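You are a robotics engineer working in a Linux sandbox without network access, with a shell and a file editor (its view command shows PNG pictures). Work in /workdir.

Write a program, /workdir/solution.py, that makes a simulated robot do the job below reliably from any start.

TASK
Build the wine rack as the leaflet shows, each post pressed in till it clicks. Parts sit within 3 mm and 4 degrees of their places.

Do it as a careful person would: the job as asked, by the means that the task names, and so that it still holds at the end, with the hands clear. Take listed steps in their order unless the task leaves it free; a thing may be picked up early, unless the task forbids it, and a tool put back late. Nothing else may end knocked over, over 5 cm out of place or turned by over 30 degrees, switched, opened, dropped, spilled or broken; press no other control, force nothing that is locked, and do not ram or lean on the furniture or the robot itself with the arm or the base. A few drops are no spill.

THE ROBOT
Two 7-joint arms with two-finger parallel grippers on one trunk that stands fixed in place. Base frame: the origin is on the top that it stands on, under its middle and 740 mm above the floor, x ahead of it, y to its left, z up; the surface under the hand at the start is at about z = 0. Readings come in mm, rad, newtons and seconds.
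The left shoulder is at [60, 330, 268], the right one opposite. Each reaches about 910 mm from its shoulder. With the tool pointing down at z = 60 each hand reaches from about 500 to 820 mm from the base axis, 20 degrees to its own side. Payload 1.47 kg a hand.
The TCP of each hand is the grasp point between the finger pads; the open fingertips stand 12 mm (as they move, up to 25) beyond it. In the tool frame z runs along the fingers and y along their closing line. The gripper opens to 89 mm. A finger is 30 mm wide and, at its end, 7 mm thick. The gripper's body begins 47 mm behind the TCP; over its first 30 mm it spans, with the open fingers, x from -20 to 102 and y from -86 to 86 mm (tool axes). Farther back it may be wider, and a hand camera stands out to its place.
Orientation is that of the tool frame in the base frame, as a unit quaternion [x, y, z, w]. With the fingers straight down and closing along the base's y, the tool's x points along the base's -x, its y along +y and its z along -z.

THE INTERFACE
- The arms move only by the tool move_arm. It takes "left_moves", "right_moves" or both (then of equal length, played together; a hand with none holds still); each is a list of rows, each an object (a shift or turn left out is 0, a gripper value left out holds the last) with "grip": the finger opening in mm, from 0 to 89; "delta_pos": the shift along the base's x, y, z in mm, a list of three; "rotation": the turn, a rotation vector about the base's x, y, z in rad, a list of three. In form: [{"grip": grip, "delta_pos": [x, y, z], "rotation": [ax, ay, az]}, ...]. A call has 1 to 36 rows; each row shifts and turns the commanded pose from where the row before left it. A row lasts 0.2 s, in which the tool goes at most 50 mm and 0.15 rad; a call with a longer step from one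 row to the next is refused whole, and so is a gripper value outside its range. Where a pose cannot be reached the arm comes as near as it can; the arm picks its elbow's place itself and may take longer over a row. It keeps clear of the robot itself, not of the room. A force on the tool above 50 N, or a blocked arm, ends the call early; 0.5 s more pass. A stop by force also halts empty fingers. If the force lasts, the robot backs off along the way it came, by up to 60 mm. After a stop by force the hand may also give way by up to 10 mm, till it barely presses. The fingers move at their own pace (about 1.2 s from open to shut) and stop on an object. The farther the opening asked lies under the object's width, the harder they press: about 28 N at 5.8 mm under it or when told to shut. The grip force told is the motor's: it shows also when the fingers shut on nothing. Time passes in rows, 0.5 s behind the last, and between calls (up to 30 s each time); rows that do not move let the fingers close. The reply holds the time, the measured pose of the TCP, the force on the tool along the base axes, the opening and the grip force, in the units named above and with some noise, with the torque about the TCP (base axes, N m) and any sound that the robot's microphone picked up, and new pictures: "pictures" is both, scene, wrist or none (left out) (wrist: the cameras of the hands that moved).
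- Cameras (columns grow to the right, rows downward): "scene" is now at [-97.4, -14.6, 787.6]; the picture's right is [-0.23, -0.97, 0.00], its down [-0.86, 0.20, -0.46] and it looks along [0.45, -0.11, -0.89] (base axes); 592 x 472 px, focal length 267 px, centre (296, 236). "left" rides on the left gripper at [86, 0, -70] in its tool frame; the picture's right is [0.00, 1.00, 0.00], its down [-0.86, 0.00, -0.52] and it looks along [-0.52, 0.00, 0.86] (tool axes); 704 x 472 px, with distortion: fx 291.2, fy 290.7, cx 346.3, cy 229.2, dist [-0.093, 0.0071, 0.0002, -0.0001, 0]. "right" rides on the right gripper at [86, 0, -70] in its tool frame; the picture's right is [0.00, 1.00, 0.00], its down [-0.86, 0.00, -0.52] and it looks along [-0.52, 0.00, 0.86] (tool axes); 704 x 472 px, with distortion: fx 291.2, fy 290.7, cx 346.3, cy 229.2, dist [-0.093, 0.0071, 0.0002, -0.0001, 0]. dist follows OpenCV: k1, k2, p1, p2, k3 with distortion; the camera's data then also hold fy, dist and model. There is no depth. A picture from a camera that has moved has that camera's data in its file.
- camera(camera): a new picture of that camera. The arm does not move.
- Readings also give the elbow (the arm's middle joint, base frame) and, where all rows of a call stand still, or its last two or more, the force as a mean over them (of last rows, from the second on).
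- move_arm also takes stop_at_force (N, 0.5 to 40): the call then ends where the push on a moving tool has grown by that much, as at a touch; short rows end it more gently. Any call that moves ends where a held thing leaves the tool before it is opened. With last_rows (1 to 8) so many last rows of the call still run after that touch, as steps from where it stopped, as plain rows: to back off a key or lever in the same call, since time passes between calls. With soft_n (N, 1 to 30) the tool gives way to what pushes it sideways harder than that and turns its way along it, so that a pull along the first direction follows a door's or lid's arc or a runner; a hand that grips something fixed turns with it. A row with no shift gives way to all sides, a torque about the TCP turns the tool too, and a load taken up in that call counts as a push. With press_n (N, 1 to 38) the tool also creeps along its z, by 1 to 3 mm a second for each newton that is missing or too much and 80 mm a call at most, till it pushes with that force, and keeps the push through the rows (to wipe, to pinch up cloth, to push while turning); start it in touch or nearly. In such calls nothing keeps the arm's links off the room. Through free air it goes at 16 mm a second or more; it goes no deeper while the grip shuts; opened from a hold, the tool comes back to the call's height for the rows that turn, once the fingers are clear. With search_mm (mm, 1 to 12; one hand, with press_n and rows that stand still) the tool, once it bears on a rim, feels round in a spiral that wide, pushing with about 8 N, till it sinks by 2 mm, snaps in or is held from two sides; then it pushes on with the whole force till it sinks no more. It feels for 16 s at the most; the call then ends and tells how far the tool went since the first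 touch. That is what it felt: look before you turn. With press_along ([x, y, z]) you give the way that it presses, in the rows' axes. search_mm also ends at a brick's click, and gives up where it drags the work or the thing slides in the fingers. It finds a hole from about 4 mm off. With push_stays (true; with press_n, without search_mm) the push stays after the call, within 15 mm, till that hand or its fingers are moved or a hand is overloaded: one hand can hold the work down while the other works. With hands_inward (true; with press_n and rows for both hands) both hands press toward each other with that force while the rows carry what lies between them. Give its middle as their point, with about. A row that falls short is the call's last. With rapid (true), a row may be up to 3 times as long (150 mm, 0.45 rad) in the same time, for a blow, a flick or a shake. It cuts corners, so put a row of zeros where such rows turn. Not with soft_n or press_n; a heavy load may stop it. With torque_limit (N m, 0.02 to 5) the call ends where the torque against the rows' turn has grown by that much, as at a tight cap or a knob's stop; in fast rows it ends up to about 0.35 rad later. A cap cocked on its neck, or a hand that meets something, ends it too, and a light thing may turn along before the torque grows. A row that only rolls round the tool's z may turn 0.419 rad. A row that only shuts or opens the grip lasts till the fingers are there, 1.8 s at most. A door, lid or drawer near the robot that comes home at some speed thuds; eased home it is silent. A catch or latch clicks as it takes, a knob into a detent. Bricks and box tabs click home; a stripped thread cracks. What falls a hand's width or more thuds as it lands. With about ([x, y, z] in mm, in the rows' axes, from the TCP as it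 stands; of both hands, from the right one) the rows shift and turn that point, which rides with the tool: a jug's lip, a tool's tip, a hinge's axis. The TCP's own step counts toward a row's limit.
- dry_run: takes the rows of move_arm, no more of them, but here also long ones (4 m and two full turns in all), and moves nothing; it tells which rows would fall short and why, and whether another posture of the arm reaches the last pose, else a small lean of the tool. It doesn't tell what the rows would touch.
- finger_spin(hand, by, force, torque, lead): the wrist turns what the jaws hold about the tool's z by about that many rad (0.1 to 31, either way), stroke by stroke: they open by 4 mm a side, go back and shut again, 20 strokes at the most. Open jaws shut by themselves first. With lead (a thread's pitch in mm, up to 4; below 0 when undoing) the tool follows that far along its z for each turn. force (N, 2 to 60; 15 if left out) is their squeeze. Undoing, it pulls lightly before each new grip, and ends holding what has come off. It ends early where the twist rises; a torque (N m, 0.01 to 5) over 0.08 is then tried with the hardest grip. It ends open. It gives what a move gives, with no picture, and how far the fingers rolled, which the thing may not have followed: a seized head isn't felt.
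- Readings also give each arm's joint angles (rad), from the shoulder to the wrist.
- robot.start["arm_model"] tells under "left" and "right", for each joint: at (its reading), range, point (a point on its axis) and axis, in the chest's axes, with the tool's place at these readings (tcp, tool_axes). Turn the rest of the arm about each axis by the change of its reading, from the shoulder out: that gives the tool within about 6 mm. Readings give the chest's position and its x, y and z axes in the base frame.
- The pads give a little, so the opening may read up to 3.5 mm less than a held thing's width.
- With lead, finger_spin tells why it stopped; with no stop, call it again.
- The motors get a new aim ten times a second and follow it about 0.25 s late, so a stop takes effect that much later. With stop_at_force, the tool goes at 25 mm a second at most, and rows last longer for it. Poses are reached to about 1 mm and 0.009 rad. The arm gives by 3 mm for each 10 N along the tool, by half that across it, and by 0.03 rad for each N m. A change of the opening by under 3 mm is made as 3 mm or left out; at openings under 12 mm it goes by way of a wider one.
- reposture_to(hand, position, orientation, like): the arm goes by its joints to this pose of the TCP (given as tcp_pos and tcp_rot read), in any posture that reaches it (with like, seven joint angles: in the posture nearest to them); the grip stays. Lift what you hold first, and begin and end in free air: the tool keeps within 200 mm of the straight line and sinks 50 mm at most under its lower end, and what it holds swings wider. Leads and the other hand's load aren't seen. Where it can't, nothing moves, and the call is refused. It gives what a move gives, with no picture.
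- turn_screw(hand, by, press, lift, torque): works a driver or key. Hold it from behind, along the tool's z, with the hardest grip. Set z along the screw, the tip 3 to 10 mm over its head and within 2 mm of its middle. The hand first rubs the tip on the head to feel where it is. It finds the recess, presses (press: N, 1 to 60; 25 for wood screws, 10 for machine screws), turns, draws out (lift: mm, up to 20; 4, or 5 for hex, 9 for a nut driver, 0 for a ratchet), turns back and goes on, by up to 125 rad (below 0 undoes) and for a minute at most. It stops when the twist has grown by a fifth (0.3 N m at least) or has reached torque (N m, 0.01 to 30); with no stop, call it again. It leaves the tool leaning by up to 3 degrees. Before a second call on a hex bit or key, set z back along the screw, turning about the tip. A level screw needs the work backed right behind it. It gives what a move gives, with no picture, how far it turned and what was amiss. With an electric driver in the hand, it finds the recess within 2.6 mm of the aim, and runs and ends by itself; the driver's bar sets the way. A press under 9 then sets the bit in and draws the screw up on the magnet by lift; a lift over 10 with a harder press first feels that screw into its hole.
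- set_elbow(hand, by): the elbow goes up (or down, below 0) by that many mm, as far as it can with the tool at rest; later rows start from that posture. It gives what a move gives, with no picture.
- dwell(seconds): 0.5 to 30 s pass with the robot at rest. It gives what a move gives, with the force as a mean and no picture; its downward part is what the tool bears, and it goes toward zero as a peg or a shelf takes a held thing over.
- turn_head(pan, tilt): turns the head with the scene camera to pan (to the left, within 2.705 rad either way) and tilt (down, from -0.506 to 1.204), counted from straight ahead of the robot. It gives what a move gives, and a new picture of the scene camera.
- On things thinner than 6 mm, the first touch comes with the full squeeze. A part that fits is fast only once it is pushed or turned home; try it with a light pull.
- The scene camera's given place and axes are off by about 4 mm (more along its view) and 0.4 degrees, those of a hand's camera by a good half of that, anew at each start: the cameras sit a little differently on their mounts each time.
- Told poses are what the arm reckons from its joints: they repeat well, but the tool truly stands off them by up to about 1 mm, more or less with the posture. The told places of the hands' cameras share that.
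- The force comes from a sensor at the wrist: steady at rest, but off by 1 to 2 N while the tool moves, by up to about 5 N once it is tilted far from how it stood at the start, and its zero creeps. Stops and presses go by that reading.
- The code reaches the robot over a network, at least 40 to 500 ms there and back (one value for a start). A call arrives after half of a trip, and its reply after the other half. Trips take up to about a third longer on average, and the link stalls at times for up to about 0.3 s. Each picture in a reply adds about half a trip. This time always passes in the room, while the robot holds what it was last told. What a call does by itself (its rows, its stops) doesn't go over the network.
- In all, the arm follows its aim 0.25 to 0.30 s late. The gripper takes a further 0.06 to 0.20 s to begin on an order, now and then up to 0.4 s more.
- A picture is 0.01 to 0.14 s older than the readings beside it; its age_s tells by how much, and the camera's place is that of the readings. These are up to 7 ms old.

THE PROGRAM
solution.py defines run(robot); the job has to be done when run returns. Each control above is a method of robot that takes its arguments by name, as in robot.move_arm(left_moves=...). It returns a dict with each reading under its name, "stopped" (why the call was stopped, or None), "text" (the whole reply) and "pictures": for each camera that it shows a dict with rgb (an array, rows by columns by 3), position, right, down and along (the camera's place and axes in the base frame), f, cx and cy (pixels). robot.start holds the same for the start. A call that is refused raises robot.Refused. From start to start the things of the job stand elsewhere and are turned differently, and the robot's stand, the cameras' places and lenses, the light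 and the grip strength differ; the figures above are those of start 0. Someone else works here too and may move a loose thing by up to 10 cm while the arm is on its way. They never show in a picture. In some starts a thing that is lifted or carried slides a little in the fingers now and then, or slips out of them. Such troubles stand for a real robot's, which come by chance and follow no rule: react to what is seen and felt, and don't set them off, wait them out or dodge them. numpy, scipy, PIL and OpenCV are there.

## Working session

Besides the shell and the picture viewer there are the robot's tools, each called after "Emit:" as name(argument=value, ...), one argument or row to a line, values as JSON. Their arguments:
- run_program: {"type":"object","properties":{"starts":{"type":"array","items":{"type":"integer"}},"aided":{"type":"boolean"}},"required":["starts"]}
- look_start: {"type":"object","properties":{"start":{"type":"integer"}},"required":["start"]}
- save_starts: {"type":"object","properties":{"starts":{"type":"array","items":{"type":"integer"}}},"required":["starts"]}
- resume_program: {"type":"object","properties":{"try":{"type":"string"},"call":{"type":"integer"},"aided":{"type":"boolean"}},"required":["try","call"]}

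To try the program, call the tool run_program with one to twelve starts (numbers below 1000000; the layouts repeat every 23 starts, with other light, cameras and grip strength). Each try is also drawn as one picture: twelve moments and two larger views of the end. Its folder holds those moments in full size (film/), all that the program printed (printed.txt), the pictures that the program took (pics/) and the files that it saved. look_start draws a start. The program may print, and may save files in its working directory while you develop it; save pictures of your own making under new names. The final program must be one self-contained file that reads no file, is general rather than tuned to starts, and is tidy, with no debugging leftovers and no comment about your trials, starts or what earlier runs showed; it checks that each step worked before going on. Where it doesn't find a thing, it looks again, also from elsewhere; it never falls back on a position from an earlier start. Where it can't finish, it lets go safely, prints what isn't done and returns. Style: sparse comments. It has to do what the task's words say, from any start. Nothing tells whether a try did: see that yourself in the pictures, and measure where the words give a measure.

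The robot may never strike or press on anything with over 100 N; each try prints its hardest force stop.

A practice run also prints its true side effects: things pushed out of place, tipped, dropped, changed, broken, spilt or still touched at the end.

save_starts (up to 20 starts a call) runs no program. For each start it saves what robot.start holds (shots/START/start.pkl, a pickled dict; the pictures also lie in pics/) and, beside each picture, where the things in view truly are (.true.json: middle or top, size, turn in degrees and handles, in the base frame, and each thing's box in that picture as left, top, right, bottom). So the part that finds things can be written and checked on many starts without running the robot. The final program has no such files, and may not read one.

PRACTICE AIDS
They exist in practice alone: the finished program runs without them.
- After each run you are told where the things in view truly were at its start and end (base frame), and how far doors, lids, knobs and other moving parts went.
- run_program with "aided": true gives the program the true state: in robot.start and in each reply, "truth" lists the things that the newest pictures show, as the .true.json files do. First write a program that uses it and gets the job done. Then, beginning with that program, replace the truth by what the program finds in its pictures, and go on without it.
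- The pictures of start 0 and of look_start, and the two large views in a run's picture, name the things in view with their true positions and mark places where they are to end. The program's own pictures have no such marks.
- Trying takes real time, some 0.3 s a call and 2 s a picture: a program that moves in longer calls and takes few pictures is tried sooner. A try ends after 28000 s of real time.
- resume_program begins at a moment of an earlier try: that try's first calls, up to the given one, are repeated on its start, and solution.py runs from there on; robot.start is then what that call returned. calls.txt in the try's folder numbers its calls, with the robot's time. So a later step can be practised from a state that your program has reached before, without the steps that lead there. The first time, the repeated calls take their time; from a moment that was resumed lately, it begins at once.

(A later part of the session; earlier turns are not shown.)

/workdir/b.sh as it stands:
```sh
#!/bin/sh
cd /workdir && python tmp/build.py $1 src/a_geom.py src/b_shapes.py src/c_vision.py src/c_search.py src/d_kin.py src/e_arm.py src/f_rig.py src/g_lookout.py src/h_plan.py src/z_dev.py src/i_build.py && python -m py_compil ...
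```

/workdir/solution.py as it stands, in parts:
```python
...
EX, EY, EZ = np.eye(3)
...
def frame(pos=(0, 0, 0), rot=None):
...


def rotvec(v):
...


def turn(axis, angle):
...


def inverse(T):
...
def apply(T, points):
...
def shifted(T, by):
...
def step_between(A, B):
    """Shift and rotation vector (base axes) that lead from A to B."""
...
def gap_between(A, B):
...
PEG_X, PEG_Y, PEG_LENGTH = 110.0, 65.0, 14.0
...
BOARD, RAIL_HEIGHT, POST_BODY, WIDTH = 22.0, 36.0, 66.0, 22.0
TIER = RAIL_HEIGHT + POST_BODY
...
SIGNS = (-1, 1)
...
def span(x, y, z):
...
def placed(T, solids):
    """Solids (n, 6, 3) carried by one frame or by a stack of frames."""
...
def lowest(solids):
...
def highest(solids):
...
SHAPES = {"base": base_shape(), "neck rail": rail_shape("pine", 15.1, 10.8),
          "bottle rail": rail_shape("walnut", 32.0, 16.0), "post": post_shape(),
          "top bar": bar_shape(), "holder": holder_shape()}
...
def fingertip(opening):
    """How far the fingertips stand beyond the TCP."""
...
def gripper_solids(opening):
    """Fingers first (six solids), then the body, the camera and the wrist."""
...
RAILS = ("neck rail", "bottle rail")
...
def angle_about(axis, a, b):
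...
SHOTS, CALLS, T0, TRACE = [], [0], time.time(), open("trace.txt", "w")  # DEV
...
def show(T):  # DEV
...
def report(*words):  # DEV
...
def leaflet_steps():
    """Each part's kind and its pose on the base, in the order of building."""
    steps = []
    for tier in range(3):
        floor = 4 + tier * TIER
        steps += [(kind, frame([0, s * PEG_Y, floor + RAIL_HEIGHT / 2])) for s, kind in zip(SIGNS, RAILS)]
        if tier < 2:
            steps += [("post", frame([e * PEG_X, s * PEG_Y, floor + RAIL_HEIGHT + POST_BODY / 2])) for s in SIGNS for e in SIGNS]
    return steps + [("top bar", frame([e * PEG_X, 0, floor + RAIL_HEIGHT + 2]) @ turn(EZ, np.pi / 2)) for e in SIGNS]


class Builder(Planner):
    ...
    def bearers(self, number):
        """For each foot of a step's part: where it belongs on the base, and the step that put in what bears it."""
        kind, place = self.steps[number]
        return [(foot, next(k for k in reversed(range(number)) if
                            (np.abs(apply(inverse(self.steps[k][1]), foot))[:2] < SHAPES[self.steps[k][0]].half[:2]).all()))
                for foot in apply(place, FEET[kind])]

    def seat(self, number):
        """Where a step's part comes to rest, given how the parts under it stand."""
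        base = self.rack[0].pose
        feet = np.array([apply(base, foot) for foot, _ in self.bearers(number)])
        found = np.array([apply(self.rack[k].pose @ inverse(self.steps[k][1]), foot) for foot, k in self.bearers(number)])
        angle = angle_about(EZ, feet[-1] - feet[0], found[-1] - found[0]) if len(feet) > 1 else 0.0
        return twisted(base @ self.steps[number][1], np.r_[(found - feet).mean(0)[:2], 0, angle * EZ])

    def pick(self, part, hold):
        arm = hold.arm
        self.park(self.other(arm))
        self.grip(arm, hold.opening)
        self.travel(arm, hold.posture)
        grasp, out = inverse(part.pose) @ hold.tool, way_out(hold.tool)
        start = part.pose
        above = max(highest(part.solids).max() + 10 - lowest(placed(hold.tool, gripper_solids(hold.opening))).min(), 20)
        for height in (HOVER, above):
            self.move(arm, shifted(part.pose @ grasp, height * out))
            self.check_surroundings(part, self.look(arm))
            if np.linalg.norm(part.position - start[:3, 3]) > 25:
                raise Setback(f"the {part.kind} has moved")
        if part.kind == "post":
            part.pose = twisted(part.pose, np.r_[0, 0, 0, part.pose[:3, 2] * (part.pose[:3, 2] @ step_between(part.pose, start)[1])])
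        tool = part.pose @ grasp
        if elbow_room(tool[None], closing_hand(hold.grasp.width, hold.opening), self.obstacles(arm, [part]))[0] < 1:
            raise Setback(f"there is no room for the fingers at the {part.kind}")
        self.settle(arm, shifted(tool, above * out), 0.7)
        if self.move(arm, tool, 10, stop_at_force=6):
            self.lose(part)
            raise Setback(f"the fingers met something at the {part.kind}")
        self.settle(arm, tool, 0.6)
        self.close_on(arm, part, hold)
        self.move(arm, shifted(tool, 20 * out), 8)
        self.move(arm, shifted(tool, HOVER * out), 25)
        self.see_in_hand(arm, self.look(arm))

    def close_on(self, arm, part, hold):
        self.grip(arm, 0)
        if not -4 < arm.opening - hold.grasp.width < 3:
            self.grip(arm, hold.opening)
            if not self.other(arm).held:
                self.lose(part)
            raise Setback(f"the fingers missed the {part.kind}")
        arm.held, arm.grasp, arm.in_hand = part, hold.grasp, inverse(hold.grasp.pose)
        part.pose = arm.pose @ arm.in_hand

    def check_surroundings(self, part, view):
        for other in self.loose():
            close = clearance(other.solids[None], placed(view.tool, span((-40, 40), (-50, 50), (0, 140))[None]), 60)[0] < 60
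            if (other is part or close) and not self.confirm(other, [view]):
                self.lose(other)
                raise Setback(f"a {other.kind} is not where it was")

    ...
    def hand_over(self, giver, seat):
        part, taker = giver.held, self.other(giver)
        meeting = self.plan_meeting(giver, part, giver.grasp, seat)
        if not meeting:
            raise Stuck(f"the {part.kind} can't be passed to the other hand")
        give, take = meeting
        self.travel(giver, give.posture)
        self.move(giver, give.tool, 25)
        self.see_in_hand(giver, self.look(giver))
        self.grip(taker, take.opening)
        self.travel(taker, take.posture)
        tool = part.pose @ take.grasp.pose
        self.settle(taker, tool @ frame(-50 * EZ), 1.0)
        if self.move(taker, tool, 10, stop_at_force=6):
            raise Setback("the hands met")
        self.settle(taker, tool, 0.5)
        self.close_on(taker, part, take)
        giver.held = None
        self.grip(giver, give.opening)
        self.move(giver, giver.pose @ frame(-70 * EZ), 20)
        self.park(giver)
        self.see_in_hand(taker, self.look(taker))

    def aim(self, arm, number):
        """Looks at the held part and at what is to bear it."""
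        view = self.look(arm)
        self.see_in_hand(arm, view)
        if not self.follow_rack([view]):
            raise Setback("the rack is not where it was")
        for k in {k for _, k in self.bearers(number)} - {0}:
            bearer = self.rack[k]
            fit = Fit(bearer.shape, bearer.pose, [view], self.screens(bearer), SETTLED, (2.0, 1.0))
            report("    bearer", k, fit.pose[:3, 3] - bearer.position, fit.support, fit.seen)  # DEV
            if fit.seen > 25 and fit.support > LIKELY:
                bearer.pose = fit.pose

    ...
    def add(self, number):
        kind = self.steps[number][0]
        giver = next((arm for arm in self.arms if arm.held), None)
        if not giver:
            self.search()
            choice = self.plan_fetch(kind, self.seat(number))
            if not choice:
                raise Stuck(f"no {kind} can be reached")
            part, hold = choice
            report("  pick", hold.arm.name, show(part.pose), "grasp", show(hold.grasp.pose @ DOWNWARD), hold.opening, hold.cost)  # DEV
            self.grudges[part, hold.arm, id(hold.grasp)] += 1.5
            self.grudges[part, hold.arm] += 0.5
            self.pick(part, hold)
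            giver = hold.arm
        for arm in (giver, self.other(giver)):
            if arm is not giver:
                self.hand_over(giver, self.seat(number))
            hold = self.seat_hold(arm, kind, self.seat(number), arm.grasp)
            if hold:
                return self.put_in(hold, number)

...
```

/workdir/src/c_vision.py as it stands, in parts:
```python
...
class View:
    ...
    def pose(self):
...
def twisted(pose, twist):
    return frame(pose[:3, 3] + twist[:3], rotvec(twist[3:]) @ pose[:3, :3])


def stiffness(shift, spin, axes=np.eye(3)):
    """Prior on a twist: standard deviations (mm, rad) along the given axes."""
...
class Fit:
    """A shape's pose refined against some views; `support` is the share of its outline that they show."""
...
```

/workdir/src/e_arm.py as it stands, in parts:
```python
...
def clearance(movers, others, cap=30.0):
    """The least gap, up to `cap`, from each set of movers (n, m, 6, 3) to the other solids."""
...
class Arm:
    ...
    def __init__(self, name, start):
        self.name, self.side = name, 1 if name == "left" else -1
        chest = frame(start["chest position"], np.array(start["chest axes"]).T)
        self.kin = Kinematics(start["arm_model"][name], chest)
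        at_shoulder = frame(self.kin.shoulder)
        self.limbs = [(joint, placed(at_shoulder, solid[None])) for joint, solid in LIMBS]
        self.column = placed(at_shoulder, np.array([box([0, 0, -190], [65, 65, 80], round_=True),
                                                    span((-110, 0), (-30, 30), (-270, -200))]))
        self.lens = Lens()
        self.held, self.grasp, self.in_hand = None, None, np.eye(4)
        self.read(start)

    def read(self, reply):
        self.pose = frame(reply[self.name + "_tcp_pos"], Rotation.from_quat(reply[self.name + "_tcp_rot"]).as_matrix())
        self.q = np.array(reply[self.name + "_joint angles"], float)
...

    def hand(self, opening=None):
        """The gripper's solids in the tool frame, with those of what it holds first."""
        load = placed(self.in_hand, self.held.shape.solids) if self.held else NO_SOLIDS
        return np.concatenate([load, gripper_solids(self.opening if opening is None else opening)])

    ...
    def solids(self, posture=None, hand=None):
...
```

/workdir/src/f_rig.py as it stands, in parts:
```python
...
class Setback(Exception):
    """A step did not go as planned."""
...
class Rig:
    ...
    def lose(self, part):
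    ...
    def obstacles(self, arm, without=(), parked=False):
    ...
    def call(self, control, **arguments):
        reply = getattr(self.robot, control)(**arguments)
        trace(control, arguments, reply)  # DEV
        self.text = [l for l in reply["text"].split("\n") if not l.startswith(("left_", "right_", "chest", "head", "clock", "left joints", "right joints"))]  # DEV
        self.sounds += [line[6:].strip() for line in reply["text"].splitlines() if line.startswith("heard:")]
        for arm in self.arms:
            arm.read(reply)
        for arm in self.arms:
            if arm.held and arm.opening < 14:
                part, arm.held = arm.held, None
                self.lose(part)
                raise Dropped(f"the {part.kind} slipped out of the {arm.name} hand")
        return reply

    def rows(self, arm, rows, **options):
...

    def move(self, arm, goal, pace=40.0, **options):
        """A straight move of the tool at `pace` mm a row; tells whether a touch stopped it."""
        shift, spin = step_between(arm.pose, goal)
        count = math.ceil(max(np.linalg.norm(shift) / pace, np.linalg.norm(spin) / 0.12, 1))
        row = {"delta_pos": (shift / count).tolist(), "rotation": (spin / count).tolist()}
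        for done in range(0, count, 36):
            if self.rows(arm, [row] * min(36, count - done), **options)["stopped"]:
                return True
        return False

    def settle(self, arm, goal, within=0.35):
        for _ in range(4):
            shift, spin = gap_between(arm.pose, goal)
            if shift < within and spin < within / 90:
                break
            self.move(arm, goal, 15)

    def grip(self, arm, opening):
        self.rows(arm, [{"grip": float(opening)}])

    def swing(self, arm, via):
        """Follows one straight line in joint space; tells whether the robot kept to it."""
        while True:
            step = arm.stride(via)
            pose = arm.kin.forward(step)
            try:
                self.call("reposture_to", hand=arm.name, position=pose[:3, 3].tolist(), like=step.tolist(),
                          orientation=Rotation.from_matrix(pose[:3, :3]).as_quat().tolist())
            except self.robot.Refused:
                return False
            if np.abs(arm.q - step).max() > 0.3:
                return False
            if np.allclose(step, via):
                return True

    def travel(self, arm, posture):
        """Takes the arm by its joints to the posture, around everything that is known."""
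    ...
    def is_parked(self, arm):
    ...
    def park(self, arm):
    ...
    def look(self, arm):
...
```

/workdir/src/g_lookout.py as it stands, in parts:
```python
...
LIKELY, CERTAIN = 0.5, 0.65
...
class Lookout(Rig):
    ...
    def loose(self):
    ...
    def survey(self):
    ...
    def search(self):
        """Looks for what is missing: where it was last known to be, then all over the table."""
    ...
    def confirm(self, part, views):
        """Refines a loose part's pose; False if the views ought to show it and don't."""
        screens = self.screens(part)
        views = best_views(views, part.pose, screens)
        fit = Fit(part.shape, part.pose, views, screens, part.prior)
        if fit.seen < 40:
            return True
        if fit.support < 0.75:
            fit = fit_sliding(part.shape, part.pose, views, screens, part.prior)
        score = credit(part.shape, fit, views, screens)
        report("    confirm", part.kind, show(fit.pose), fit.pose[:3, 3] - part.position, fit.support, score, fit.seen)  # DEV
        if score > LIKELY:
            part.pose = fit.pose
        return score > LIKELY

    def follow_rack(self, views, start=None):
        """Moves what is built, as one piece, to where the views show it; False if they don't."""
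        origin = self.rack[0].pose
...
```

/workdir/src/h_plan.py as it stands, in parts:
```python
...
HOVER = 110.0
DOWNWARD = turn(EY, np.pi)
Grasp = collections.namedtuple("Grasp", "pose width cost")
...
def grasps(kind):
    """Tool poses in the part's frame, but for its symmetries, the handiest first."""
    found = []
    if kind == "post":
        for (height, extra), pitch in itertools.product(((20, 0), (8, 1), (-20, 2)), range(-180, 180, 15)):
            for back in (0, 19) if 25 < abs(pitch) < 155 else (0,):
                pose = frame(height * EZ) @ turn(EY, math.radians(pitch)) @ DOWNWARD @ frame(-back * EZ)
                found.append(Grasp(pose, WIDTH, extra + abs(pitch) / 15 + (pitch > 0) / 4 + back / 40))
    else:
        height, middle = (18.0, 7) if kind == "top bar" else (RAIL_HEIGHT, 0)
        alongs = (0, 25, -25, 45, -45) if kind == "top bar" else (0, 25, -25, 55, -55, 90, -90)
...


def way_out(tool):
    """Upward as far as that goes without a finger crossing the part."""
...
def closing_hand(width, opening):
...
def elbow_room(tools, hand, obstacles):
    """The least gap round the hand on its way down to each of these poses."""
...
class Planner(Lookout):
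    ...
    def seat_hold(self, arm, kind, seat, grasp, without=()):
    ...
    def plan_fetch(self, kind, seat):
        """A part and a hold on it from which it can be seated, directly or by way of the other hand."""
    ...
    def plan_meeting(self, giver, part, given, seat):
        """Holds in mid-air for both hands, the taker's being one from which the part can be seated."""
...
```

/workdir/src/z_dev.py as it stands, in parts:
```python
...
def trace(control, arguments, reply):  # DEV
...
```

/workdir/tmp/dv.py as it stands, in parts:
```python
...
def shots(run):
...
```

View /workdir/tmp/m.png

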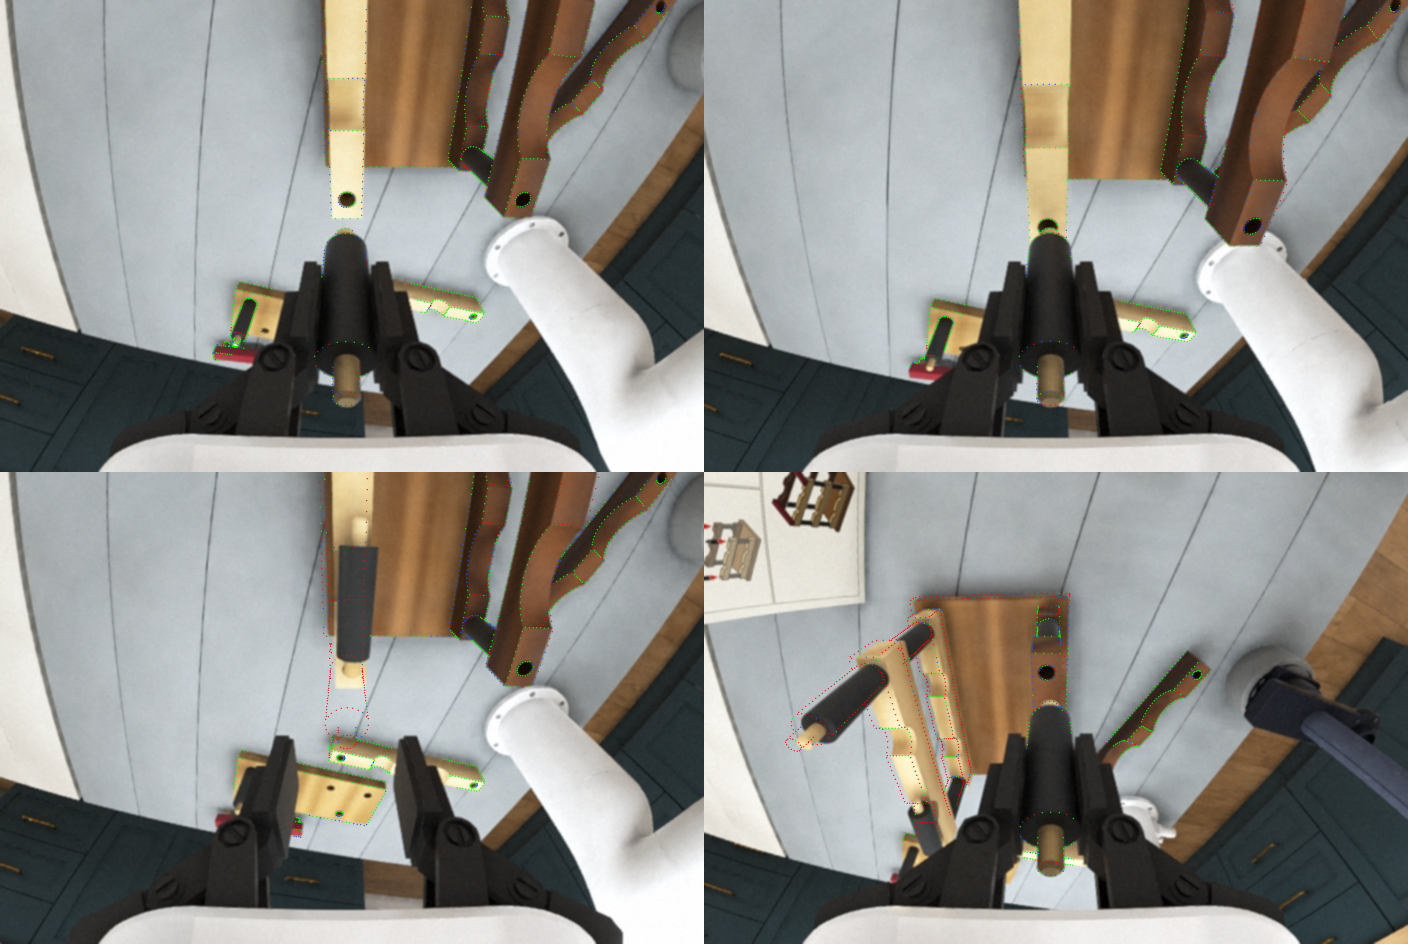

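```bash
cd /workdir && grep -E "STEP|above|touch |search |press |placed" runs/011_start2/trace.txt | grep -v "^   #" | cut -c1-170; cd tmp; python - <<'EOF'
from dv import *
import re
S=shots('011_start4')
for s in S[-16::3]:
    b=[p for k,p,h in s['parts'] if k=='base'][0]; print(s['n'],np.abs(b[:3,:3]@b[:3,:3].T-np.eye(3)).max())
R=[]
for run in ('011_start4','011_start2'):
    prev=None;last=None
    for l in open(f'/workdir/runs/{run}/trace.txt'):
        m=re.match(r'\s+#\d+ t=\S+ (\w+) (\d+) rows \[(.*?)\] (\S*) (\{.*\})? ?-> \[(.*?)\]',l)
        if not l.startswith('   #'): continue
        p=np.array(re.search(r'-> \[(.*?)\]',l).group(1).split(','),float); h=l.split()[2]
        r=None
        if m and not m.group(5) and not m.group(4) and prev is not None and prev[0]==h and not prev[2]:
            c=np.array(m.group(3).split(),float); r=p-prev[1]-c
            if last is not None: R.append(np.r_[last,r,np.linalg.norm(c)])
        last=r; prev=(h,p,'{' in l or '44.0' in l)
R=np.array(R); R=R[np.abs(R[:,:6]).max(1)<4]; print(len(R),R.std(0),[np.corrcoef(R[:,i],R[:,3+i])[0,1] for i in range(3)])
for lo,hi in((0,.5),(.5,1),(1,2),(2,10),(10,200)):
    k=(R[:,6]>lo)&(R[:,6]<=hi); print(lo,hi,k.sum(),R[k,3:6].std(0),[round(np.corrcoef(R[k,i],R[k,3+i])[0,1],2) for i in range(3)])
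EOF
```

```text
STEP 1 neck rail call 34
    above [ -0.5    0.03 -17.28  -0.01  -0.21  -0.05] [ 0.  -0.1 -1.2]
    touch [-0.34  0.51 -0.68 -0.01 -0.1  -0.02] [-0.2 -0.2 -0.2] []
    press 12 [-0.34  0.73 -0.58 -0.01 -0.15  0.2 ] [-0.7 -0.1 -0.6] []
    placed [ 0.26 -0.14  0.9   0.04 -0.21  0.08] 0.9 161.5
STEP 2 bottle rail call 63
    above [ -1.01   0.65 -17.08  -0.25   0.05   0.11] [ 0.  -0.1 -1.2]
    touch [ -0.25   0.16 -12.98  -0.25   0.19   0.03] [ 0.7  0.  -1.6] []
    search [ 1.42  1.11 -0.08  0.   -0.51 -0.01] [ 0.   0.  -0.2] [] ['the right tool went since the first touch: [1.1, -1.2, -0.4]', 'stopped in row 3 (right hand): it s
    press 12 [ 1.47  0.98 -0.08  0.   -0.51 -0.01] [-0.3 -0.6  0.8] []
    placed [-0.13  0.46  0.48 -0.11  0.03  0.21] 0.78 177.0
STEP 3 post call 94
    above [ -0.76   0.4  -16.46   0.32  -0.21   0.33] [ 0.4 -0.1 -0.3]
    touch [ -0.47   0.04 -12.56   0.32  -0.21   0.33] [ 0.3 -0.1  0.2] []
    search [-3.67  0.67 -0.61  0.23 -0.15  0.23] [-0.5 -0.8  4.3] [] ['the right tool went since the first touch: [-2.7, 1.9, -0.5]']
    press 15 [-1.69  0.8   0.16  0.33  0.06  0.08] [ 2.4 -2.3  0. ] ['snap']
    placed [ 0.17 -0.52  0.05 -0.   -0.11  0.05] 0.89 100.0
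STEP 4 post call 121
    above [ -0.15   0.21 -17.83  -0.2    0.17   0.08] [ 0.3 -0.3 -0.4]
    touch [-0.24 -0.63 -1.43 -0.09  0.19 -0.03] [ 0.4 -0.2  0.5] []
    press 15 [ 0.07 -0.45 -1.44 -0.09  0.17  0.08] [ 0.3 -0.3  0.5] []
    press 25 [-0.62 -1.45  1.37  0.38  0.22 -0.14] [-2.9 -5.3 19.3] ['snap']
    placed [-0.01 -0.25  1.31  0.   -0.18 -0.12] 0.87 101.0
STEP 5 post call 152
    above [ -0.37   0.03 -16.61  -0.01   0.19  -0.03] [ 0.7 -0.2 -0.6]
    touch [-0.08 -0.43 -1.52 -0.01  0.19 -0.03] [ 0.1 -0.1  0.4] []
    press 15 [-0.27 -0.68 -1.41 -0.01  0.19 -0.03] [ 0.3 -0.2  0.7] []
    press 25 [-0.17 -0.79  3.08 -0.01  0.03  0.02] [-7.6 -2.3 17.6] ['snap']
    placed [-0.8   0.18  0.96 -0.   -0.18  0.28] 0.85 99.0
STEP 6 post call 182
    above [ -4.58  -0.19 -17.29  -0.11   0.09  -0.5 ] [ 0.4 -0.3 -0.6]
    touch [ 0.   -0.42 -0.61 -0.33 -0.11  0.01] [-1.2  1.3 -0.3] ['snap']
    placed [-0.59 -1.2   1.34 -0.   -0.38  0.15] 0.9 100.0
STEP 7 neck rail call 210
    above [ -0.9    0.46 -16.15  -0.38   0.06  -0.29] [ 0.5 -0.5 -1.6]
    touch [-0.07 -0.97 -1.06 -0.02  0.23 -0.02] [ 0.  -0.9  0.2] []
    press 12 [ 0.42 -0.65 -1.06 -0.02  0.23 -0.02] [ 0.1 -0.4 -0.3] []
    placed [-0.27 -0.49  0.99  0.12  0.26 -0.29] 0.94 158.5
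STEP 8 bottle rail call 235
    above [  0.    -0.09 -17.11  -0.05   0.17   0.15] [ 0.4 -0.9 -1.7]
    touch [ 0.07  0.22 -0.41 -0.05 -0.14 -0.04] [ 0.1 -0.2 -0.2] []
    press 12 [ 0.03 -0.32 -0.31 -0.05 -0.14 -0.04] [ 0.4 -0.6 -0.1] []
    placed [-1.52  0.33  7.27 -0.51  3.34 -0.81] 0.6 164.0
STEP 9 post call 266
    above [  0.6    0.24 -16.66  -0.16  -0.11   0.25] [-0.4 -0.2 -1. ]
    touch [ 0.29 -0.69 -2.28 -0.16 -0.    0.21] [-0.1  0.3  0.3] []
    press 15 [ 0.55 -1.61 -2.08 -0.16 -0.05  0.47] [-2.1  2.2 11.6] []
    press 25 [ 0.   -2.46  4.41 -0.16 -0.05  0.47] [-3.4  3.5 18.4] ['snap']
    placed [ 0.28 -0.13  2.05  0.    0.26 -0.  ] 0.88 100.0
STEP 10 post call 296
STEP 10 post call 314
STEP 10 post call 318
STEP 10 post call 322
296 0.0001638806541108817
311 0.004448861388896885
327 0.004448861388896885
346 0.04111234256346874
364 0.04111234256346874
376 0.04111234256346874
186 [ 0.48  0.48  0.47  0.47  0.43  0.47 33.52] [np.float64(-0.4690658717718392), np.float64(-0.3909013760579093), np.float64(-0.5451809277973201)]
0 0.5 20 [0.53 0.5  0.44] [np.float64(-0.39), np.float64(-0.07), np.float64(-0.54)]
0.5 1 60 [0.46 0.37 0.47] [np.float64(-0.42), np.float64(-0.47), np.float64(-0.52)]
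1 2 18 [0.61 0.44 0.45] [np.float64(-0.79), np.float64(-0.63), np.float64(-0.6)]
2 10 19 [0.31 0.42 0.44] [np.float64(-0.5), np.float64(-0.39), np.float64(-0.8)]
10 200 69 [0.42 0.45 0.49] [np.float64(-0.35), np.float64(-0.38), np.float64(-0.5)]
```

```bash
cd /workdir
python - <<'EOF'
p='src/c_vision.py'; s=open(p).read()
s=s.replace("    return frame(pose[:3, 3] + twist[:3], rotvec(twist[3:]) @ pose[:3, :3])",
"    turned = Rotation.from_rotvec(twist[3:]) * Rotation.from_matrix(pose[:3, :3])\n    return frame(pose[:3, 3] + twist[:3], turned.as_matrix())")
open(p,'w').write(s)

p='src/e_arm.py'; s=open(p).read()
s=s.replace('''        self.read(start)

''','''        self.read(start)
        self.aim, self.landings = self.pose, 1

''')
s=s.replace('''    def hand(self, opening=None):''','''    def landed(self, goal):
        """Keeps track of the commanded pose, round which the tool lands with a little scatter."""
        shift, spin = gap_between(self.pose, goal)
        self.landings = self.landings + 1 if shift < 2 and spin < 0.02 else 1
        self.aim = twisted(goal, np.concatenate(step_between(goal, self.pose)) / min(self.landings, 6))

    def hand(self, opening=None):''')
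open(p,'w').write(s)

p='src/f_rig.py'; s=open(p).read()
a=s.index("    def move(self"); b=s.index("    def grip(self")
s=s[:a]+'''    def move(self, arm, goal, pace=40.0, **options):
        """A straight move of the tool at `pace` mm a row; tells whether a touch stopped it."""
        shift, spin = step_between(arm.aim, goal)
        count = min(math.ceil(max(np.linalg.norm(shift) / pace, np.linalg.norm(spin) / 0.12, 1)), 36)
        arm.aim = goal
        reply = self.rows(arm, [{"delta_pos": (shift / count).tolist(), "rotation": (spin / count).tolist()}] * count, **options)
        report("      res", np.r_[step_between(goal, arm.pose)[0], 100 * step_between(goal, arm.pose)[1]], arm.landings)  # DEV
        if not reply["stopped"] and np.linalg.norm(arm.force) < 7:
            arm.landed(goal)
        return bool(reply["stopped"])

    def reach(self, arm, goal, pace=25.0, within=1.0):
        """A straight move through free air that has to arrive."""
        for _ in range(4):
            if self.move(arm, goal, pace):
                break
            shift, spin = gap_between(arm.pose, goal)
            if shift < within and spin < within / 80:
                return
        if gap_between(arm.pose, goal)[0] > within + 2:
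            raise Setback(f"the {arm.name} arm fell short")

'''+s[b:]
s=s.replace('''        for arm in self.arms:
            arm.read(reply)
''','''        for arm in self.arms:
            arm.read(reply)
            if reply["stopped"] or "press_n" in arguments:
                arm.aim, arm.landings = arm.pose, 1
''')
s=s.replace('''            except self.robot.Refused:
                return False
''','''            except self.robot.Refused:
                return False
            arm.landings = 2
            arm.landed(pose)
''')
open(p,'w').write(s)

p='src/h_plan.py'; s=open(p).read()
s=s.replace("extra + abs(pitch) / 15 + (pitch > 0) / 4","extra + abs(pitch) / 9 + (pitch > 0) / 4")
open(p,'w').write(s)
EOF
cat > src/i_build.py <<'EOF'
from h_plan import *  # DEV


# ---------------------------------------------------------------- building

FEET = {"post": [[0, 0, -POST_BODY / 2]], "top bar": [[-PEG_Y, 0, -2], [PEG_Y, 0, -2]],
        **{kind: [[-PEG_X, 0, -RAIL_HEIGHT / 2], [PEG_X, 0, -RAIL_HEIGHT / 2]] for kind in RAILS}}
HELD_FAST, HELD_LOOSELY = ([0.7, 0.4, 0.15], [0.002, 0.002, 0.003]), ([5, 0.4, 5], [0.006, 0.12, 0.006])
SETTLED = stiffness([1, 1, 0.05], [5e-4, 5e-4, 0.01])


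def leaflet_steps():
    """Each part's kind and its pose on the base, in the order of building."""
    steps = []
    for tier in range(3):
        floor = 4 + tier * TIER
        steps += [(kind, frame([0, s * PEG_Y, floor + RAIL_HEIGHT / 2])) for s, kind in zip(SIGNS, RAILS)]
        if tier < 2:
            steps += [("post", frame([e * PEG_X, s * PEG_Y, floor + RAIL_HEIGHT + POST_BODY / 2])) for s in SIGNS for e in SIGNS]
    return steps + [("top bar", frame([e * PEG_X, 0, floor + RAIL_HEIGHT + 2]) @ turn(EZ, np.pi / 2)) for e in SIGNS]


def misfit(kind, pose, seat):
    """How far a part's feet are from their seats (sideways, upward), and its tilt in degrees."""
    feet, seats = apply(pose, FEET[kind]), apply(seat, FEET[kind])
    off = min(feet - seats, feet[::-1] - seats, key=np.linalg.norm)
    return np.linalg.norm(off[:, :2], axis=1).max(), off[:, 2].max(), math.degrees(math.acos(min(pose[2, 2], 1)))


class Builder(Planner):
    def __init__(self, robot):
        super().__init__(robot)
        self.steps = [("base", np.eye(4))] + leaflet_steps()

    def bearers(self, number):
        """For each foot of a step's part: where it belongs on the base, and the step that put in what bears it."""
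        kind, place = self.steps[number]
        return [(foot, next(k for k in reversed(range(number)) if
                            (np.abs(apply(inverse(self.steps[k][1]), foot))[:2] < SHAPES[self.steps[k][0]].half[:2]).all()))
                for foot in apply(place, FEET[kind])]

    def seat(self, number):
        """Where a step's part comes to rest, given how the parts under it stand."""
        base = self.rack[0].pose
        feet = np.array([apply(base, foot) for foot, _ in self.bearers(number)])
        found = np.array([apply(self.rack[k].pose @ inverse(self.steps[k][1]), foot) for foot, k in self.bearers(number)])
        angle = angle_about(EZ, feet[-1] - feet[0], found[-1] - found[0]) if len(feet) > 1 else 0.0
        return twisted(base @ self.steps[number][1], np.r_[(found - feet).mean(0)[:2], 0, angle * EZ])

    def pick(self, part, hold):
        arm = hold.arm
        self.park(self.other(arm))
        self.grip(arm, hold.opening)
        self.travel(arm, hold.posture)
        grasp, out, start = inverse(part.pose) @ hold.tool, way_out(hold.tool), part.pose
        above = max(highest(part.solids).max() + 10 - lowest(placed(hold.tool, gripper_solids(hold.opening))).min(), 20)
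        for height in (HOVER, above):
            self.reach(arm, shifted(part.pose @ grasp, height * out), within=4)
            self.check_surroundings(part, self.look(arm))
            if np.linalg.norm(part.position - start[:3, 3]) > 25:
                raise Setback(f"the {part.kind} has moved")
        tool = part.pose @ grasp
        if elbow_room(tool[None], closing_hand(hold.grasp.width, hold.opening), self.obstacles(arm, [part]))[0] < 1:
            raise Setback(f"there is no room for the fingers at the {part.kind}")
        if gap_between(arm.aim, shifted(tool, above * out))[0] > 1.5:
            self.reach(arm, shifted(tool, above * out))
        if self.move(arm, tool, 10, stop_at_force=6):
            self.lose(part)
            raise Setback(f"the fingers met something at the {part.kind}")
        if gap_between(arm.pose, tool)[0] > 1.5:
            self.reach(arm, tool)
        self.close_on(arm, part, hold, tool)
        self.move(arm, shifted(tool, 20 * out), 8)
        self.move(arm, shifted(tool, HOVER * out), 25)
        self.see_in_hand(arm, self.look(arm))

    def close_on(self, arm, part, hold, tool):
        self.grip(arm, 0)
        if not -4 < arm.opening - hold.grasp.width < 3:
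            self.grip(arm, hold.opening)
            if not self.other(arm).held:
                self.lose(part)
            raise Setback(f"the fingers missed the {part.kind}")
        shift, spin = step_between(np.eye(4), inverse(tool) @ arm.pose)
        arm.take(part, hold.grasp._replace(pose=hold.grasp.pose @ frame(shift * [1, 0, 1]) @ turn(EY, spin[1])))

    def check_surroundings(self, part, view):
        for other in self.loose():
            close = clearance(other.solids[None], placed(view.tool, span((-40, 40), (-50, 50), (0, 140))[None]), 60)[0] < 60
            if (other is part or close) and not self.confirm(other, [view]):
                self.lose(other)
                raise Setback(f"a {other.kind} is not where it was")

    def see_in_hand(self, arm, view):
        """Finds how the held part sits in the fingers, in case it has slid."""
        part, screens, axes = arm.held, self.screens(arm.held), view.tool[:3, :3]

        def fitted(start, freedom, reach):
            return Fit(part.shape, view.tool @ start @ inverse(arm.grasp.pose), [view], screens, stiffness(*freedom, axes), reach)

        fast = fitted(np.eye(4), HELD_FAST, (2.0, 1.2, 0.8))
        fits = [fitted(np.eye(4), HELD_LOOSELY, (5.0, 3.0, 1.5, 0.8))]
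        if max(fast.support, fits[0].support) < 0.7:
            fits += [fitted(frame([x, 0, z]) @ turn(EY, angle), HELD_LOOSELY, (6.0, 3.0, 1.5, 0.8))
                     for x in (0, -10, 10) for z in (-9, 0, 9) for angle in (0, -0.12, 0.12, -0.3, 0.3)]
        slid = max(fits, key=lambda fit: fit.support)
        report("    in hand", show(inverse(view.tool) @ fast.pose @ arm.grasp.pose), fast.support, show(inverse(view.tool) @ slid.pose @ arm.grasp.pose), slid.support, slid.seen)  # DEV
        if slid.support > max(fast.support + 0.08, 0.4):
            report("    SLID")  # DEV
            arm.take(part, arm.grasp._replace(pose=inverse(slid.pose) @ view.tool))
        else:
            arm.take(part, arm.grasp, inverse(view.tool) @ fast.pose)

    def hand_over(self, giver, seat):
        part, taker = giver.held, self.other(giver)
        meeting = self.plan_meeting(giver, part, giver.grasp, seat)
        if not meeting:
            raise Stuck(f"the {part.kind} can't be passed to the other hand")
        give, take = meeting
        self.travel(giver, give.posture)
        self.reach(giver, give.tool, within=4)
        self.see_in_hand(giver, self.look(giver))
        self.grip(taker, take.opening)
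        self.travel(taker, take.posture)
        tool = part.pose @ take.grasp.pose
        self.reach(taker, tool @ frame(-50 * EZ), within=2)
        if self.move(taker, tool, 10, stop_at_force=6):
            raise Setback("the hands met")
        self.close_on(taker, part, take, tool)
        giver.held = None
        self.grip(giver, give.opening)
        self.move(giver, giver.aim @ frame(-70 * EZ), 20)
        self.park(giver)
        self.see_in_hand(taker, self.look(taker))

    def take_aim(self, arm, number):
        """Looks at the held part and at what is to bear it."""
        view = self.look(arm)
        self.see_in_hand(arm, view)
        if not self.follow_rack([view]):
            raise Setback("the rack is not where it was")
        for k in {k for _, k in self.bearers(number)} - {0}:
            bearer = self.rack[k]
            fit = Fit(bearer.shape, bearer.pose, [view], self.screens(bearer), SETTLED, (2.0, 1.0))
            report("    bearer", k, fit.pose[:3, 3] - bearer.position, fit.support, fit.seen)  # DEV
            if fit.seen > 25 and fit.support > LIKELY:
                bearer.pose = fit.pose

    def put_in(self, hold, number):
        """Lowers the held part into its seat and lets go."""
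        arm, part = hold.arm, hold.arm.held
        twist = inverse(self.seat(number)) @ hold.tool @ inverse(arm.grasp.pose)

        def tool(height):
            return shifted(self.seat(number) @ twist @ inverse(arm.in_hand), height * EZ)

        def height():
            report("    down", show(inverse(tool(0)) @ arm.pose), arm.force, self.sounds, self.text[:1] if "since" in str(self.text) else "")  # DEV
            return arm.pose[2, 3] - tool(0)[2, 3]

        self.travel(arm, hold.posture)
        for above in (60, PEG_LENGTH + 9):
            self.reach(arm, tool(above), within=4)
            self.take_aim(arm, number)
        self.reach(arm, tool(PEG_LENGTH + 3))
        self.sounds = []
        self.move(arm, tool(-6), 3, stop_at_force=12)
        if height() > 6:
            self.move(arm, tool(-6), 2, stop_at_force=17)
        if height() > 6:
            self.rows(arm, [{}] * 3, press_n=14, search_mm=3, press_along=[0, 0, -1])
        if height() > 6:
            raise Setback(f"the {part.kind} didn't go in")
        if part.kind not in RAILS and not self.sounds:
            self.move(arm, shifted(arm.pose, -10 * EZ), 2, stop_at_force=28)
            height()  # DEV
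        part.pose, part.prior, arm.held = self.seat(number), stiffness(4, 0.05), None
        self.grip(arm, hold.opening)
        self.move(arm, shifted(arm.pose, 90 * EZ), 30)

    def press_on(self, part, foot):
        """Presses with shut fingertips on the top of the part, over one of its feet."""
        spot = frame([foot[0], foot[1], part.shape.half[2]])
        for pitch in (0, 0.25, -0.25):
            grasp = Grasp(turn(EY, pitch) @ DOWNWARD @ frame(-fingertip(0) * EZ), 0, 0)
            holds = [self.hold(arm, "post", part.pose @ spot, grasp, [part]) for arm in self.arms]
            hold = min(filter(None, holds), key=lambda hold: hold.cost + 5 * self.is_parked(hold.arm), default=None)
            if hold:
                break
        else:
            raise Setback(f"the top of the {part.kind} is out of reach")
        arm = hold.arm
        self.park(self.other(arm))
        self.travel(arm, hold.posture)
        self.grip(arm, 0)
        self.reach(arm, shifted(hold.tool, 10 * EZ))
        self.move(arm, shifted(hold.tool, -18 * EZ), 2, stop_at_force=38)
        report("    thumb", show(inverse(hold.tool) @ arm.pose), arm.force, self.sounds)  # DEV
        self.move(arm, shifted(hold.tool, 70 * EZ), 30)
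        self.grip(arm, 44)

    def sits(self, part, number):
        """Looks whether the part is in its seat."""
        arm = min(self.arms, key=self.is_parked)
        view = self.look(arm)
        self.follow_rack([view])
        seat, screens = self.seat(number), self.screens(part)
        fit = Fit(part.shape, seat, [view], screens, stiffness(4, 0.05))
        aside, up, tilt = misfit(part.kind, fit.pose, seat)
        report("    sits", show(inverse(self.rack[0].pose @ self.steps[number][1]) @ fit.pose), fit.support, fit.seen, np.array([aside, up, tilt]))  # DEV
        part.pose = Fit(part.shape, seat, [view], screens, SETTLED, (2.0, 1.0)).pose
        return fit.support > LIKELY and aside < 4 and up < 5 and tilt < 4

    def fetch(self, kind, seat):
        choice = self.plan_fetch(kind, seat)
        if not choice:
            raise Stuck(f"no {kind} can be reached")
        part, hold = choice
        report("  pick", hold.arm.name, show(part.pose), "grasp", show(hold.grasp.pose @ DOWNWARD), hold.opening, hold.cost)  # DEV
        self.grudges[part, hold.arm, id(hold.grasp)] += 1.5
        self.grudges[part, hold.arm] += 0.5
        self.pick(part, hold)
        return hold.arm

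    def add(self, number):
        kind = self.steps[number][0]
        arm = next((arm for arm in self.arms if arm.held), None)
        if not arm:
            self.search()
            arm = self.fetch(kind, self.seat(number))
        part, hold = arm.held, self.seat_hold(arm, kind, self.seat(number), arm.grasp)
        if not hold:
            self.hand_over(arm, self.seat(number))
            arm = self.other(arm)
            hold = self.seat_hold(arm, kind, self.seat(number), arm.grasp)
        if not hold:
            raise Setback(f"the {kind} can't be seated as it is held")
        self.put_in(hold, number)
        if not self.sits(part, number):
            self.lose(part)
            raise Setback(f"the {kind} doesn't sit")
        if kind == "top bar" or kind == "post" and not self.sounds:
            for foot in FEET[kind]:
                self.press_on(part, foot)
            self.sits(part, number)
        self.rack.append(part)

    def withdraw(self):
        for arm in self.arms:
            if arm.pose[2, 3] < 340:
                self.move(arm, shifted(arm.pose, min(80, 380 - arm.pose[2, 3]) * way_out(arm.pose)), 25)

    def build(self):
        self.survey()
        for number in range(1, len(self.steps)):
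            for attempt in range(4):
                report("STEP", number, self.steps[number][0], "call", CALLS[0])  # DEV
                try:
                    self.add(number)
                    break
                except Setback as setback:
                    print(number, setback)
                    report("SETBACK", setback)  # DEV
                    self.withdraw()
            else:
                return
        for arm in self.arms:
            self.park(arm)


class Stuck(Setback):
    pass


def run(robot):
    Builder(robot).build()
EOF
python - <<'EOF'
p='/workdir/src/e_arm.py'; s=open(p).read()
s=s.replace('''    def landed(self, goal):''','''    def take(self, part, grasp, in_hand=None):
        self.held, self.grasp, self.in_hand = part, grasp, inverse(grasp.pose) if in_hand is None else in_hand
        part.pose = self.pose @ self.in_hand

    def landed(self, goal):''')
open(p,'w').write(s)
p='/workdir/src/g_lookout.py'; s=open(p).read()
s=s.replace('''        if score > LIKELY:
            part.pose = fit.pose
        return score > LIKELY
''','''        if score > LIKELY:
            shift, spin = step_between(part.pose, fit.pose)
            roll = part.pose[:3, 2] * (part.pose[:3, 2] @ spin) * (part.kind == "post")
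            part.pose = twisted(part.pose, np.r_[shift, spin - roll])
        return score > LIKELY
''')
open(p,'w').write(s)
EOF
./b.sh
```

```text
1905 solution.py
```

Emit:
run_program(
  starts=[4,2,1,7],
)

```text
start 4: the program ran to its end; ended at 584 s after 402 calls; force stops 0; side effects: wj rack bar1 is still touched; picture: runs/012_start4/film.png
truly, at the start (base frame, mm): wine rack base middle [338.0, 130.0, 18.0], turned -73.0 degrees; neck rail middle [290.0, 331.0, 18.0], turned 3.0 degrees; bottle rail middle [142.0, 119.0, 18.0], turned 76.0 degrees; neck rail middle [333.0, 382.0, 18.0], turned 3.0 degrees; bottle rail middle [359.0, -123.0, 18.0], turned 4.0 degrees; neck rail middle [208.0, 448.0, 18.0], turned 1.0 degrees; bottle rail middle [136.0, -151.0, 18.0], turned 95.0 degrees; top bar middle [410.0, 668.0, 16.0], turned 99.0 degrees; top bar middle [335.0, -373.0, 16.0], turned 99.0 degrees; rack post middle [245.0, 535.0, 51.0], turned -90.0 degrees; rack post middle [310.0, 535.0, 51.0], turned -90.0 degrees; rack post middle [245.0, -215.0, 51.0], turned -90.0 degrees; rack post middle [310.0, -215.0, 51.0], turned -90.0 degrees; rack post middle [375.0, 535.0, 51.0], turned -90.0 degrees; rack post middle [440.0, 535.0, 51.0], turned -90.0 degrees; rack post middle [375.0, -215.0, 51.0], turned -90.0 degrees
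truly, at the end (base frame, mm): wine rack base middle [338.0, 130.0, 18.0], turned -73.0 degrees; neck rail middle [401.0, 148.0, 142.0], turned -73.0 degrees; bottle rail middle [277.0, 110.0, 244.0], turned 107.0 degrees; neck rail middle [400.0, 149.0, 40.0], turned -73.0 degrees; bottle rail middle [277.0, 110.0, 142.0], turned 107.0 degrees; neck rail middle [401.0, 148.0, 244.0], turned -74.0 degrees; bottle rail middle [276.0, 111.0, 40.0], turned -73.0 degrees; top bar middle [374.0, 23.0, 328.0], turned 108.0 degrees; top bar middle [335.0, -373.0, 16.0], turned 99.0 degrees; rack post middle [432.0, 43.0, 193.0], turned 82.0 degrees; rack post middle [369.0, 254.0, 193.0], turned -140.0 degrees; rack post middle [244.0, 216.0, 91.0], turned -66.0 degrees; rack post middle [309.0, 5.0, 193.0], turned -159.0 degrees; rack post middle [244.0, 215.0, 193.0], turned -152.0 degrees; rack post middle [308.0, 5.0, 91.0], turned -137.0 degrees; rack post middle [368.0, 254.0, 91.0], turned -53.0 degrees
2 there is no room for the fingers at the bottle rail
15 the rack is not where it was
15 the rack is not where it was
15 the rack is not where it was
15 the rack is not where it was

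start 2: the program ran to its end; ended at 468 s after 312 calls; force stops 0; side effects: wj rack bottle rail3 is still touched; picture: runs/012_start2/film.png
truly, at the start (base frame, mm): wine rack base middle [238.0, -95.0, 18.0], turned -26.0 degrees; neck rail middle [595.0, -12.0, 18.0], turned 34.0 degrees; bottle rail middle [349.0, -280.0, 18.0], turned -8.0 degrees; neck rail middle [319.0, 180.0, 18.0], turned 155.0 degrees; bottle rail middle [349.0, -356.0, 18.0], turned -1.0 degrees; neck rail middle [365.0, 440.0, 18.0], turned 9.0 degrees; bottle rail middle [301.0, -409.0, 18.0], turned -2.0 degrees; top bar middle [546.0, 265.0, 16.0], turned 114.0 degrees; top bar middle [430.0, -624.0, 16.0], turned 115.0 degrees; rack post middle [245.0, 285.0, 51.0], turned -90.0 degrees; rack post middle [310.0, 285.0, 51.0], turned -90.0 degrees; rack post middle [245.0, -465.0, 51.0], turned -90.0 degrees; rack post middle [310.0, -465.0, 51.0], turned -90.0 degrees; rack post middle [375.0, 285.0, 51.0], turned -90.0 degrees; rack post middle [440.0, 285.0, 51.0], turned -90.0 degrees; rack post middle [375.0, -465.0, 51.0], turned -90.0 degrees
truly, at the end (base frame, mm): wine rack base middle [238.0, -95.0, 18.0], turned -26.0 degrees; neck rail middle [266.0, -37.0, 142.0], turned -26.0 degrees; bottle rail middle [211.0, -154.0, 142.0], turned -26.0 degrees; neck rail middle [267.0, -37.0, 40.0], turned 154.0 degrees; bottle rail middle [210.0, -154.0, 40.0], turned -26.0 degrees; neck rail middle [365.0, 440.0, 18.0], turned 9.0 degrees; bottle rail middle [210.0, -152.0, 259.0], turned -26.0 degrees; top bar middle [546.0, 265.0, 16.0], turned 114.0 degrees; top bar middle [430.0, -624.0, 16.0], turned 115.0 degrees; rack post middle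 [245.0, 285.0, 51.0], turned -90.0 degrees; rack post middle [310.0, 285.0, 51.0], turned -90.0 degrees; rack post middle [111.0, -107.0, 91.0], turned 16.0 degrees; rack post middle [375.0, 285.0, 51.0], turned -90.0 degrees; rack post middle [440.0, 285.0, 51.0], turned -90.0 degrees; rack post middle [168.0, 11.0, 91.0], turned 20.0 degrees; rack post middle [366.0, -85.0, 91.0], turned -29.0 degrees
8 the bottle rail doesn't sit
8 the right arm fell short
8 the right arm fell short
8 the right arm fell short

start 1: the program ran to its end; ended at 295 s after 206 calls; force stops 0; side effects: wj rack bottle post3 is still touched; picture: runs/012_start1/film.png
truly, at the start (base frame, mm): wine rack base middle [234.0, 81.0, 18.0], turned 93.0 degrees; neck rail middle [414.0, 74.0, 18.0], turned -115.0 degrees; bottle rail middle [242.0, -114.0, 18.0], turned 179.0 degrees; neck rail middle [356.0, 272.0, 18.0], turned -8.0 degrees; bottle rail middle [273.0, -181.0, 18.0], turned -1.0 degrees; neck rail middle [302.0, 379.0, 18.0], turned 3.0 degrees; bottle rail middle [329.0, -254.0, 18.0], turned 5.0 degrees; top bar middle [261.0, 521.0, 19.0], turned -58.0 degrees; top bar middle [370.0, -478.0, 16.0], turned 52.0 degrees; rack post middle [245.0, 435.0, 51.0], turned -90.0 degrees; rack post middle [310.0, 435.0, 51.0], turned -90.0 degrees; rack post middle [245.0, -315.0, 51.0], turned -90.0 degrees; rack post middle [310.0, -315.0, 51.0], turned -90.0 degrees; rack post middle [375.0, 435.0, 51.0], turned -90.0 degrees; rack post middle [440.0, 435.0, 51.0], turned -90.0 degrees; rack post middle [375.0, -315.0, 51.0], turned -90.0 degrees
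truly, at the end (base frame, mm): wine rack base middle [234.0, 81.0, 18.0], turned 93.0 degrees; neck rail middle [299.0, 85.0, 40.0], turned -87.0 degrees; bottle rail middle [169.0, 77.0, 40.0], turned -87.0 degrees; neck rail middle [356.0, 272.0, 18.0], turned -8.0 degrees; bottle rail middle [273.0, -181.0, 18.0], turned -1.0 degrees; neck rail middle [302.0, 379.0, 18.0], turned 3.0 degrees; bottle rail middle [329.0, -254.0, 18.0], turned 5.0 degrees; top bar middle [261.0, 521.0, 19.0], turned -58.0 degrees; top bar middle [370.0, -478.0, 16.0], turned 52.0 degrees; rack post middle [245.0, 435.0, 51.0], turned -90.0 degrees; rack post middle [176.0, -33.0, 91.0], turned -103.0 degrees; rack post middle [245.0, -315.0, 51.0], turned -90.0 degrees; rack post middle [310.0, -315.0, 51.0], turned -90.0 degrees; rack post middle [305.0, -25.0, 91.0], turned -172.0 degrees; rack post middle [293.0, 195.0, 91.0], turned -114.0 degrees; rack post middle [152.0, 117.0, 222.0], turned 161.0 degrees
6 the right arm found no free way
6 the right arm found no free way
6 the right arm found no free way
6 the right arm found no free way

start 7: the program ran to its end; ended at 448 s after 326 calls; force stops 0; side effects: wj rack neck post1 is still touched; picture: runs/012_start7/film.png
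truly, at the start (base frame, mm): wine rack base middle [206.0, -84.0, 18.0], turned 67.0 degrees; neck rail middle [414.0, -1.0, 18.0], turned 93.0 degrees; bottle rail middle [483.0, 37.0, 18.0], turned -81.0 degrees; neck rail middle [221.0, 174.0, 18.0], turned 180.0 degrees; bottle rail middle [340.0, -285.0, 18.0], turned -8.0 degrees; neck rail middle [471.0, 263.0, 18.0], turned 12.0 degrees; bottle rail middle [416.0, -356.0, 18.0], turned 179.0 degrees; top bar middle [401.0, 495.0, 16.0], turned 70.0 degrees; top bar middle [343.0, -475.0, 20.0], turned -90.0 degrees; rack post middle [245.0, 335.0, 51.0], turned -90.0 degrees; rack post middle [310.0, 335.0, 51.0], turned -90.0 degrees; rack post middle [245.0, -415.0, 51.0], turned -90.0 degrees; rack post middle [310.0, -415.0, 51.0], turned -90.0 degrees; rack post middle [375.0, 335.0, 51.0], turned -90.0 degrees; rack post middle [440.0, 335.0, 51.0], turned -90.0 degrees; rack post middle [375.0, -415.0, 51.0], turned -90.0 degrees
truly, at the end (base frame, mm): wine rack base middle [206.0, -84.0, 18.0], turned 67.0 degrees; neck rail middle [266.0, -109.0, 40.0], turned 67.0 degrees; bottle rail middle [147.0, -59.0, 142.0], turned -113.0 degrees; neck rail middle [221.0, 174.0, 18.0], turned 180.0 degrees; bottle rail middle [147.0, -59.0, 40.0], turned 67.0 degrees; neck rail middle [266.0, -110.0, 142.0], turned -113.0 degrees; bottle rail middle [416.0, -356.0, 18.0], turned 179.0 degrees; top bar middle [401.0, 495.0, 16.0], turned 70.0 degrees; top bar middle [343.0, -475.0, 20.0], turned -90.0 degrees; rack post middle [293.0, -90.0, 359.0], turned -110.0 degrees; rack post middle [309.0, -8.0, 193.0], turned -152.0 degrees; rack post middle [245.0, -415.0, 51.0], turned -90.0 degrees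; rack post middle [104.0, -160.0, 91.0], turned -18.0 degrees; rack post middle [224.0, -211.0, 193.0], turned -164.0 degrees; rack post middle [189.0, 42.0, 91.0], turned -165.0 degrees; rack post middle [309.0, -8.0, 91.0], turned 19.0 degrees
11 the left arm found no free way
11 the left arm found no free way
11 the left arm found no free way
11 the left arm found no free way
```

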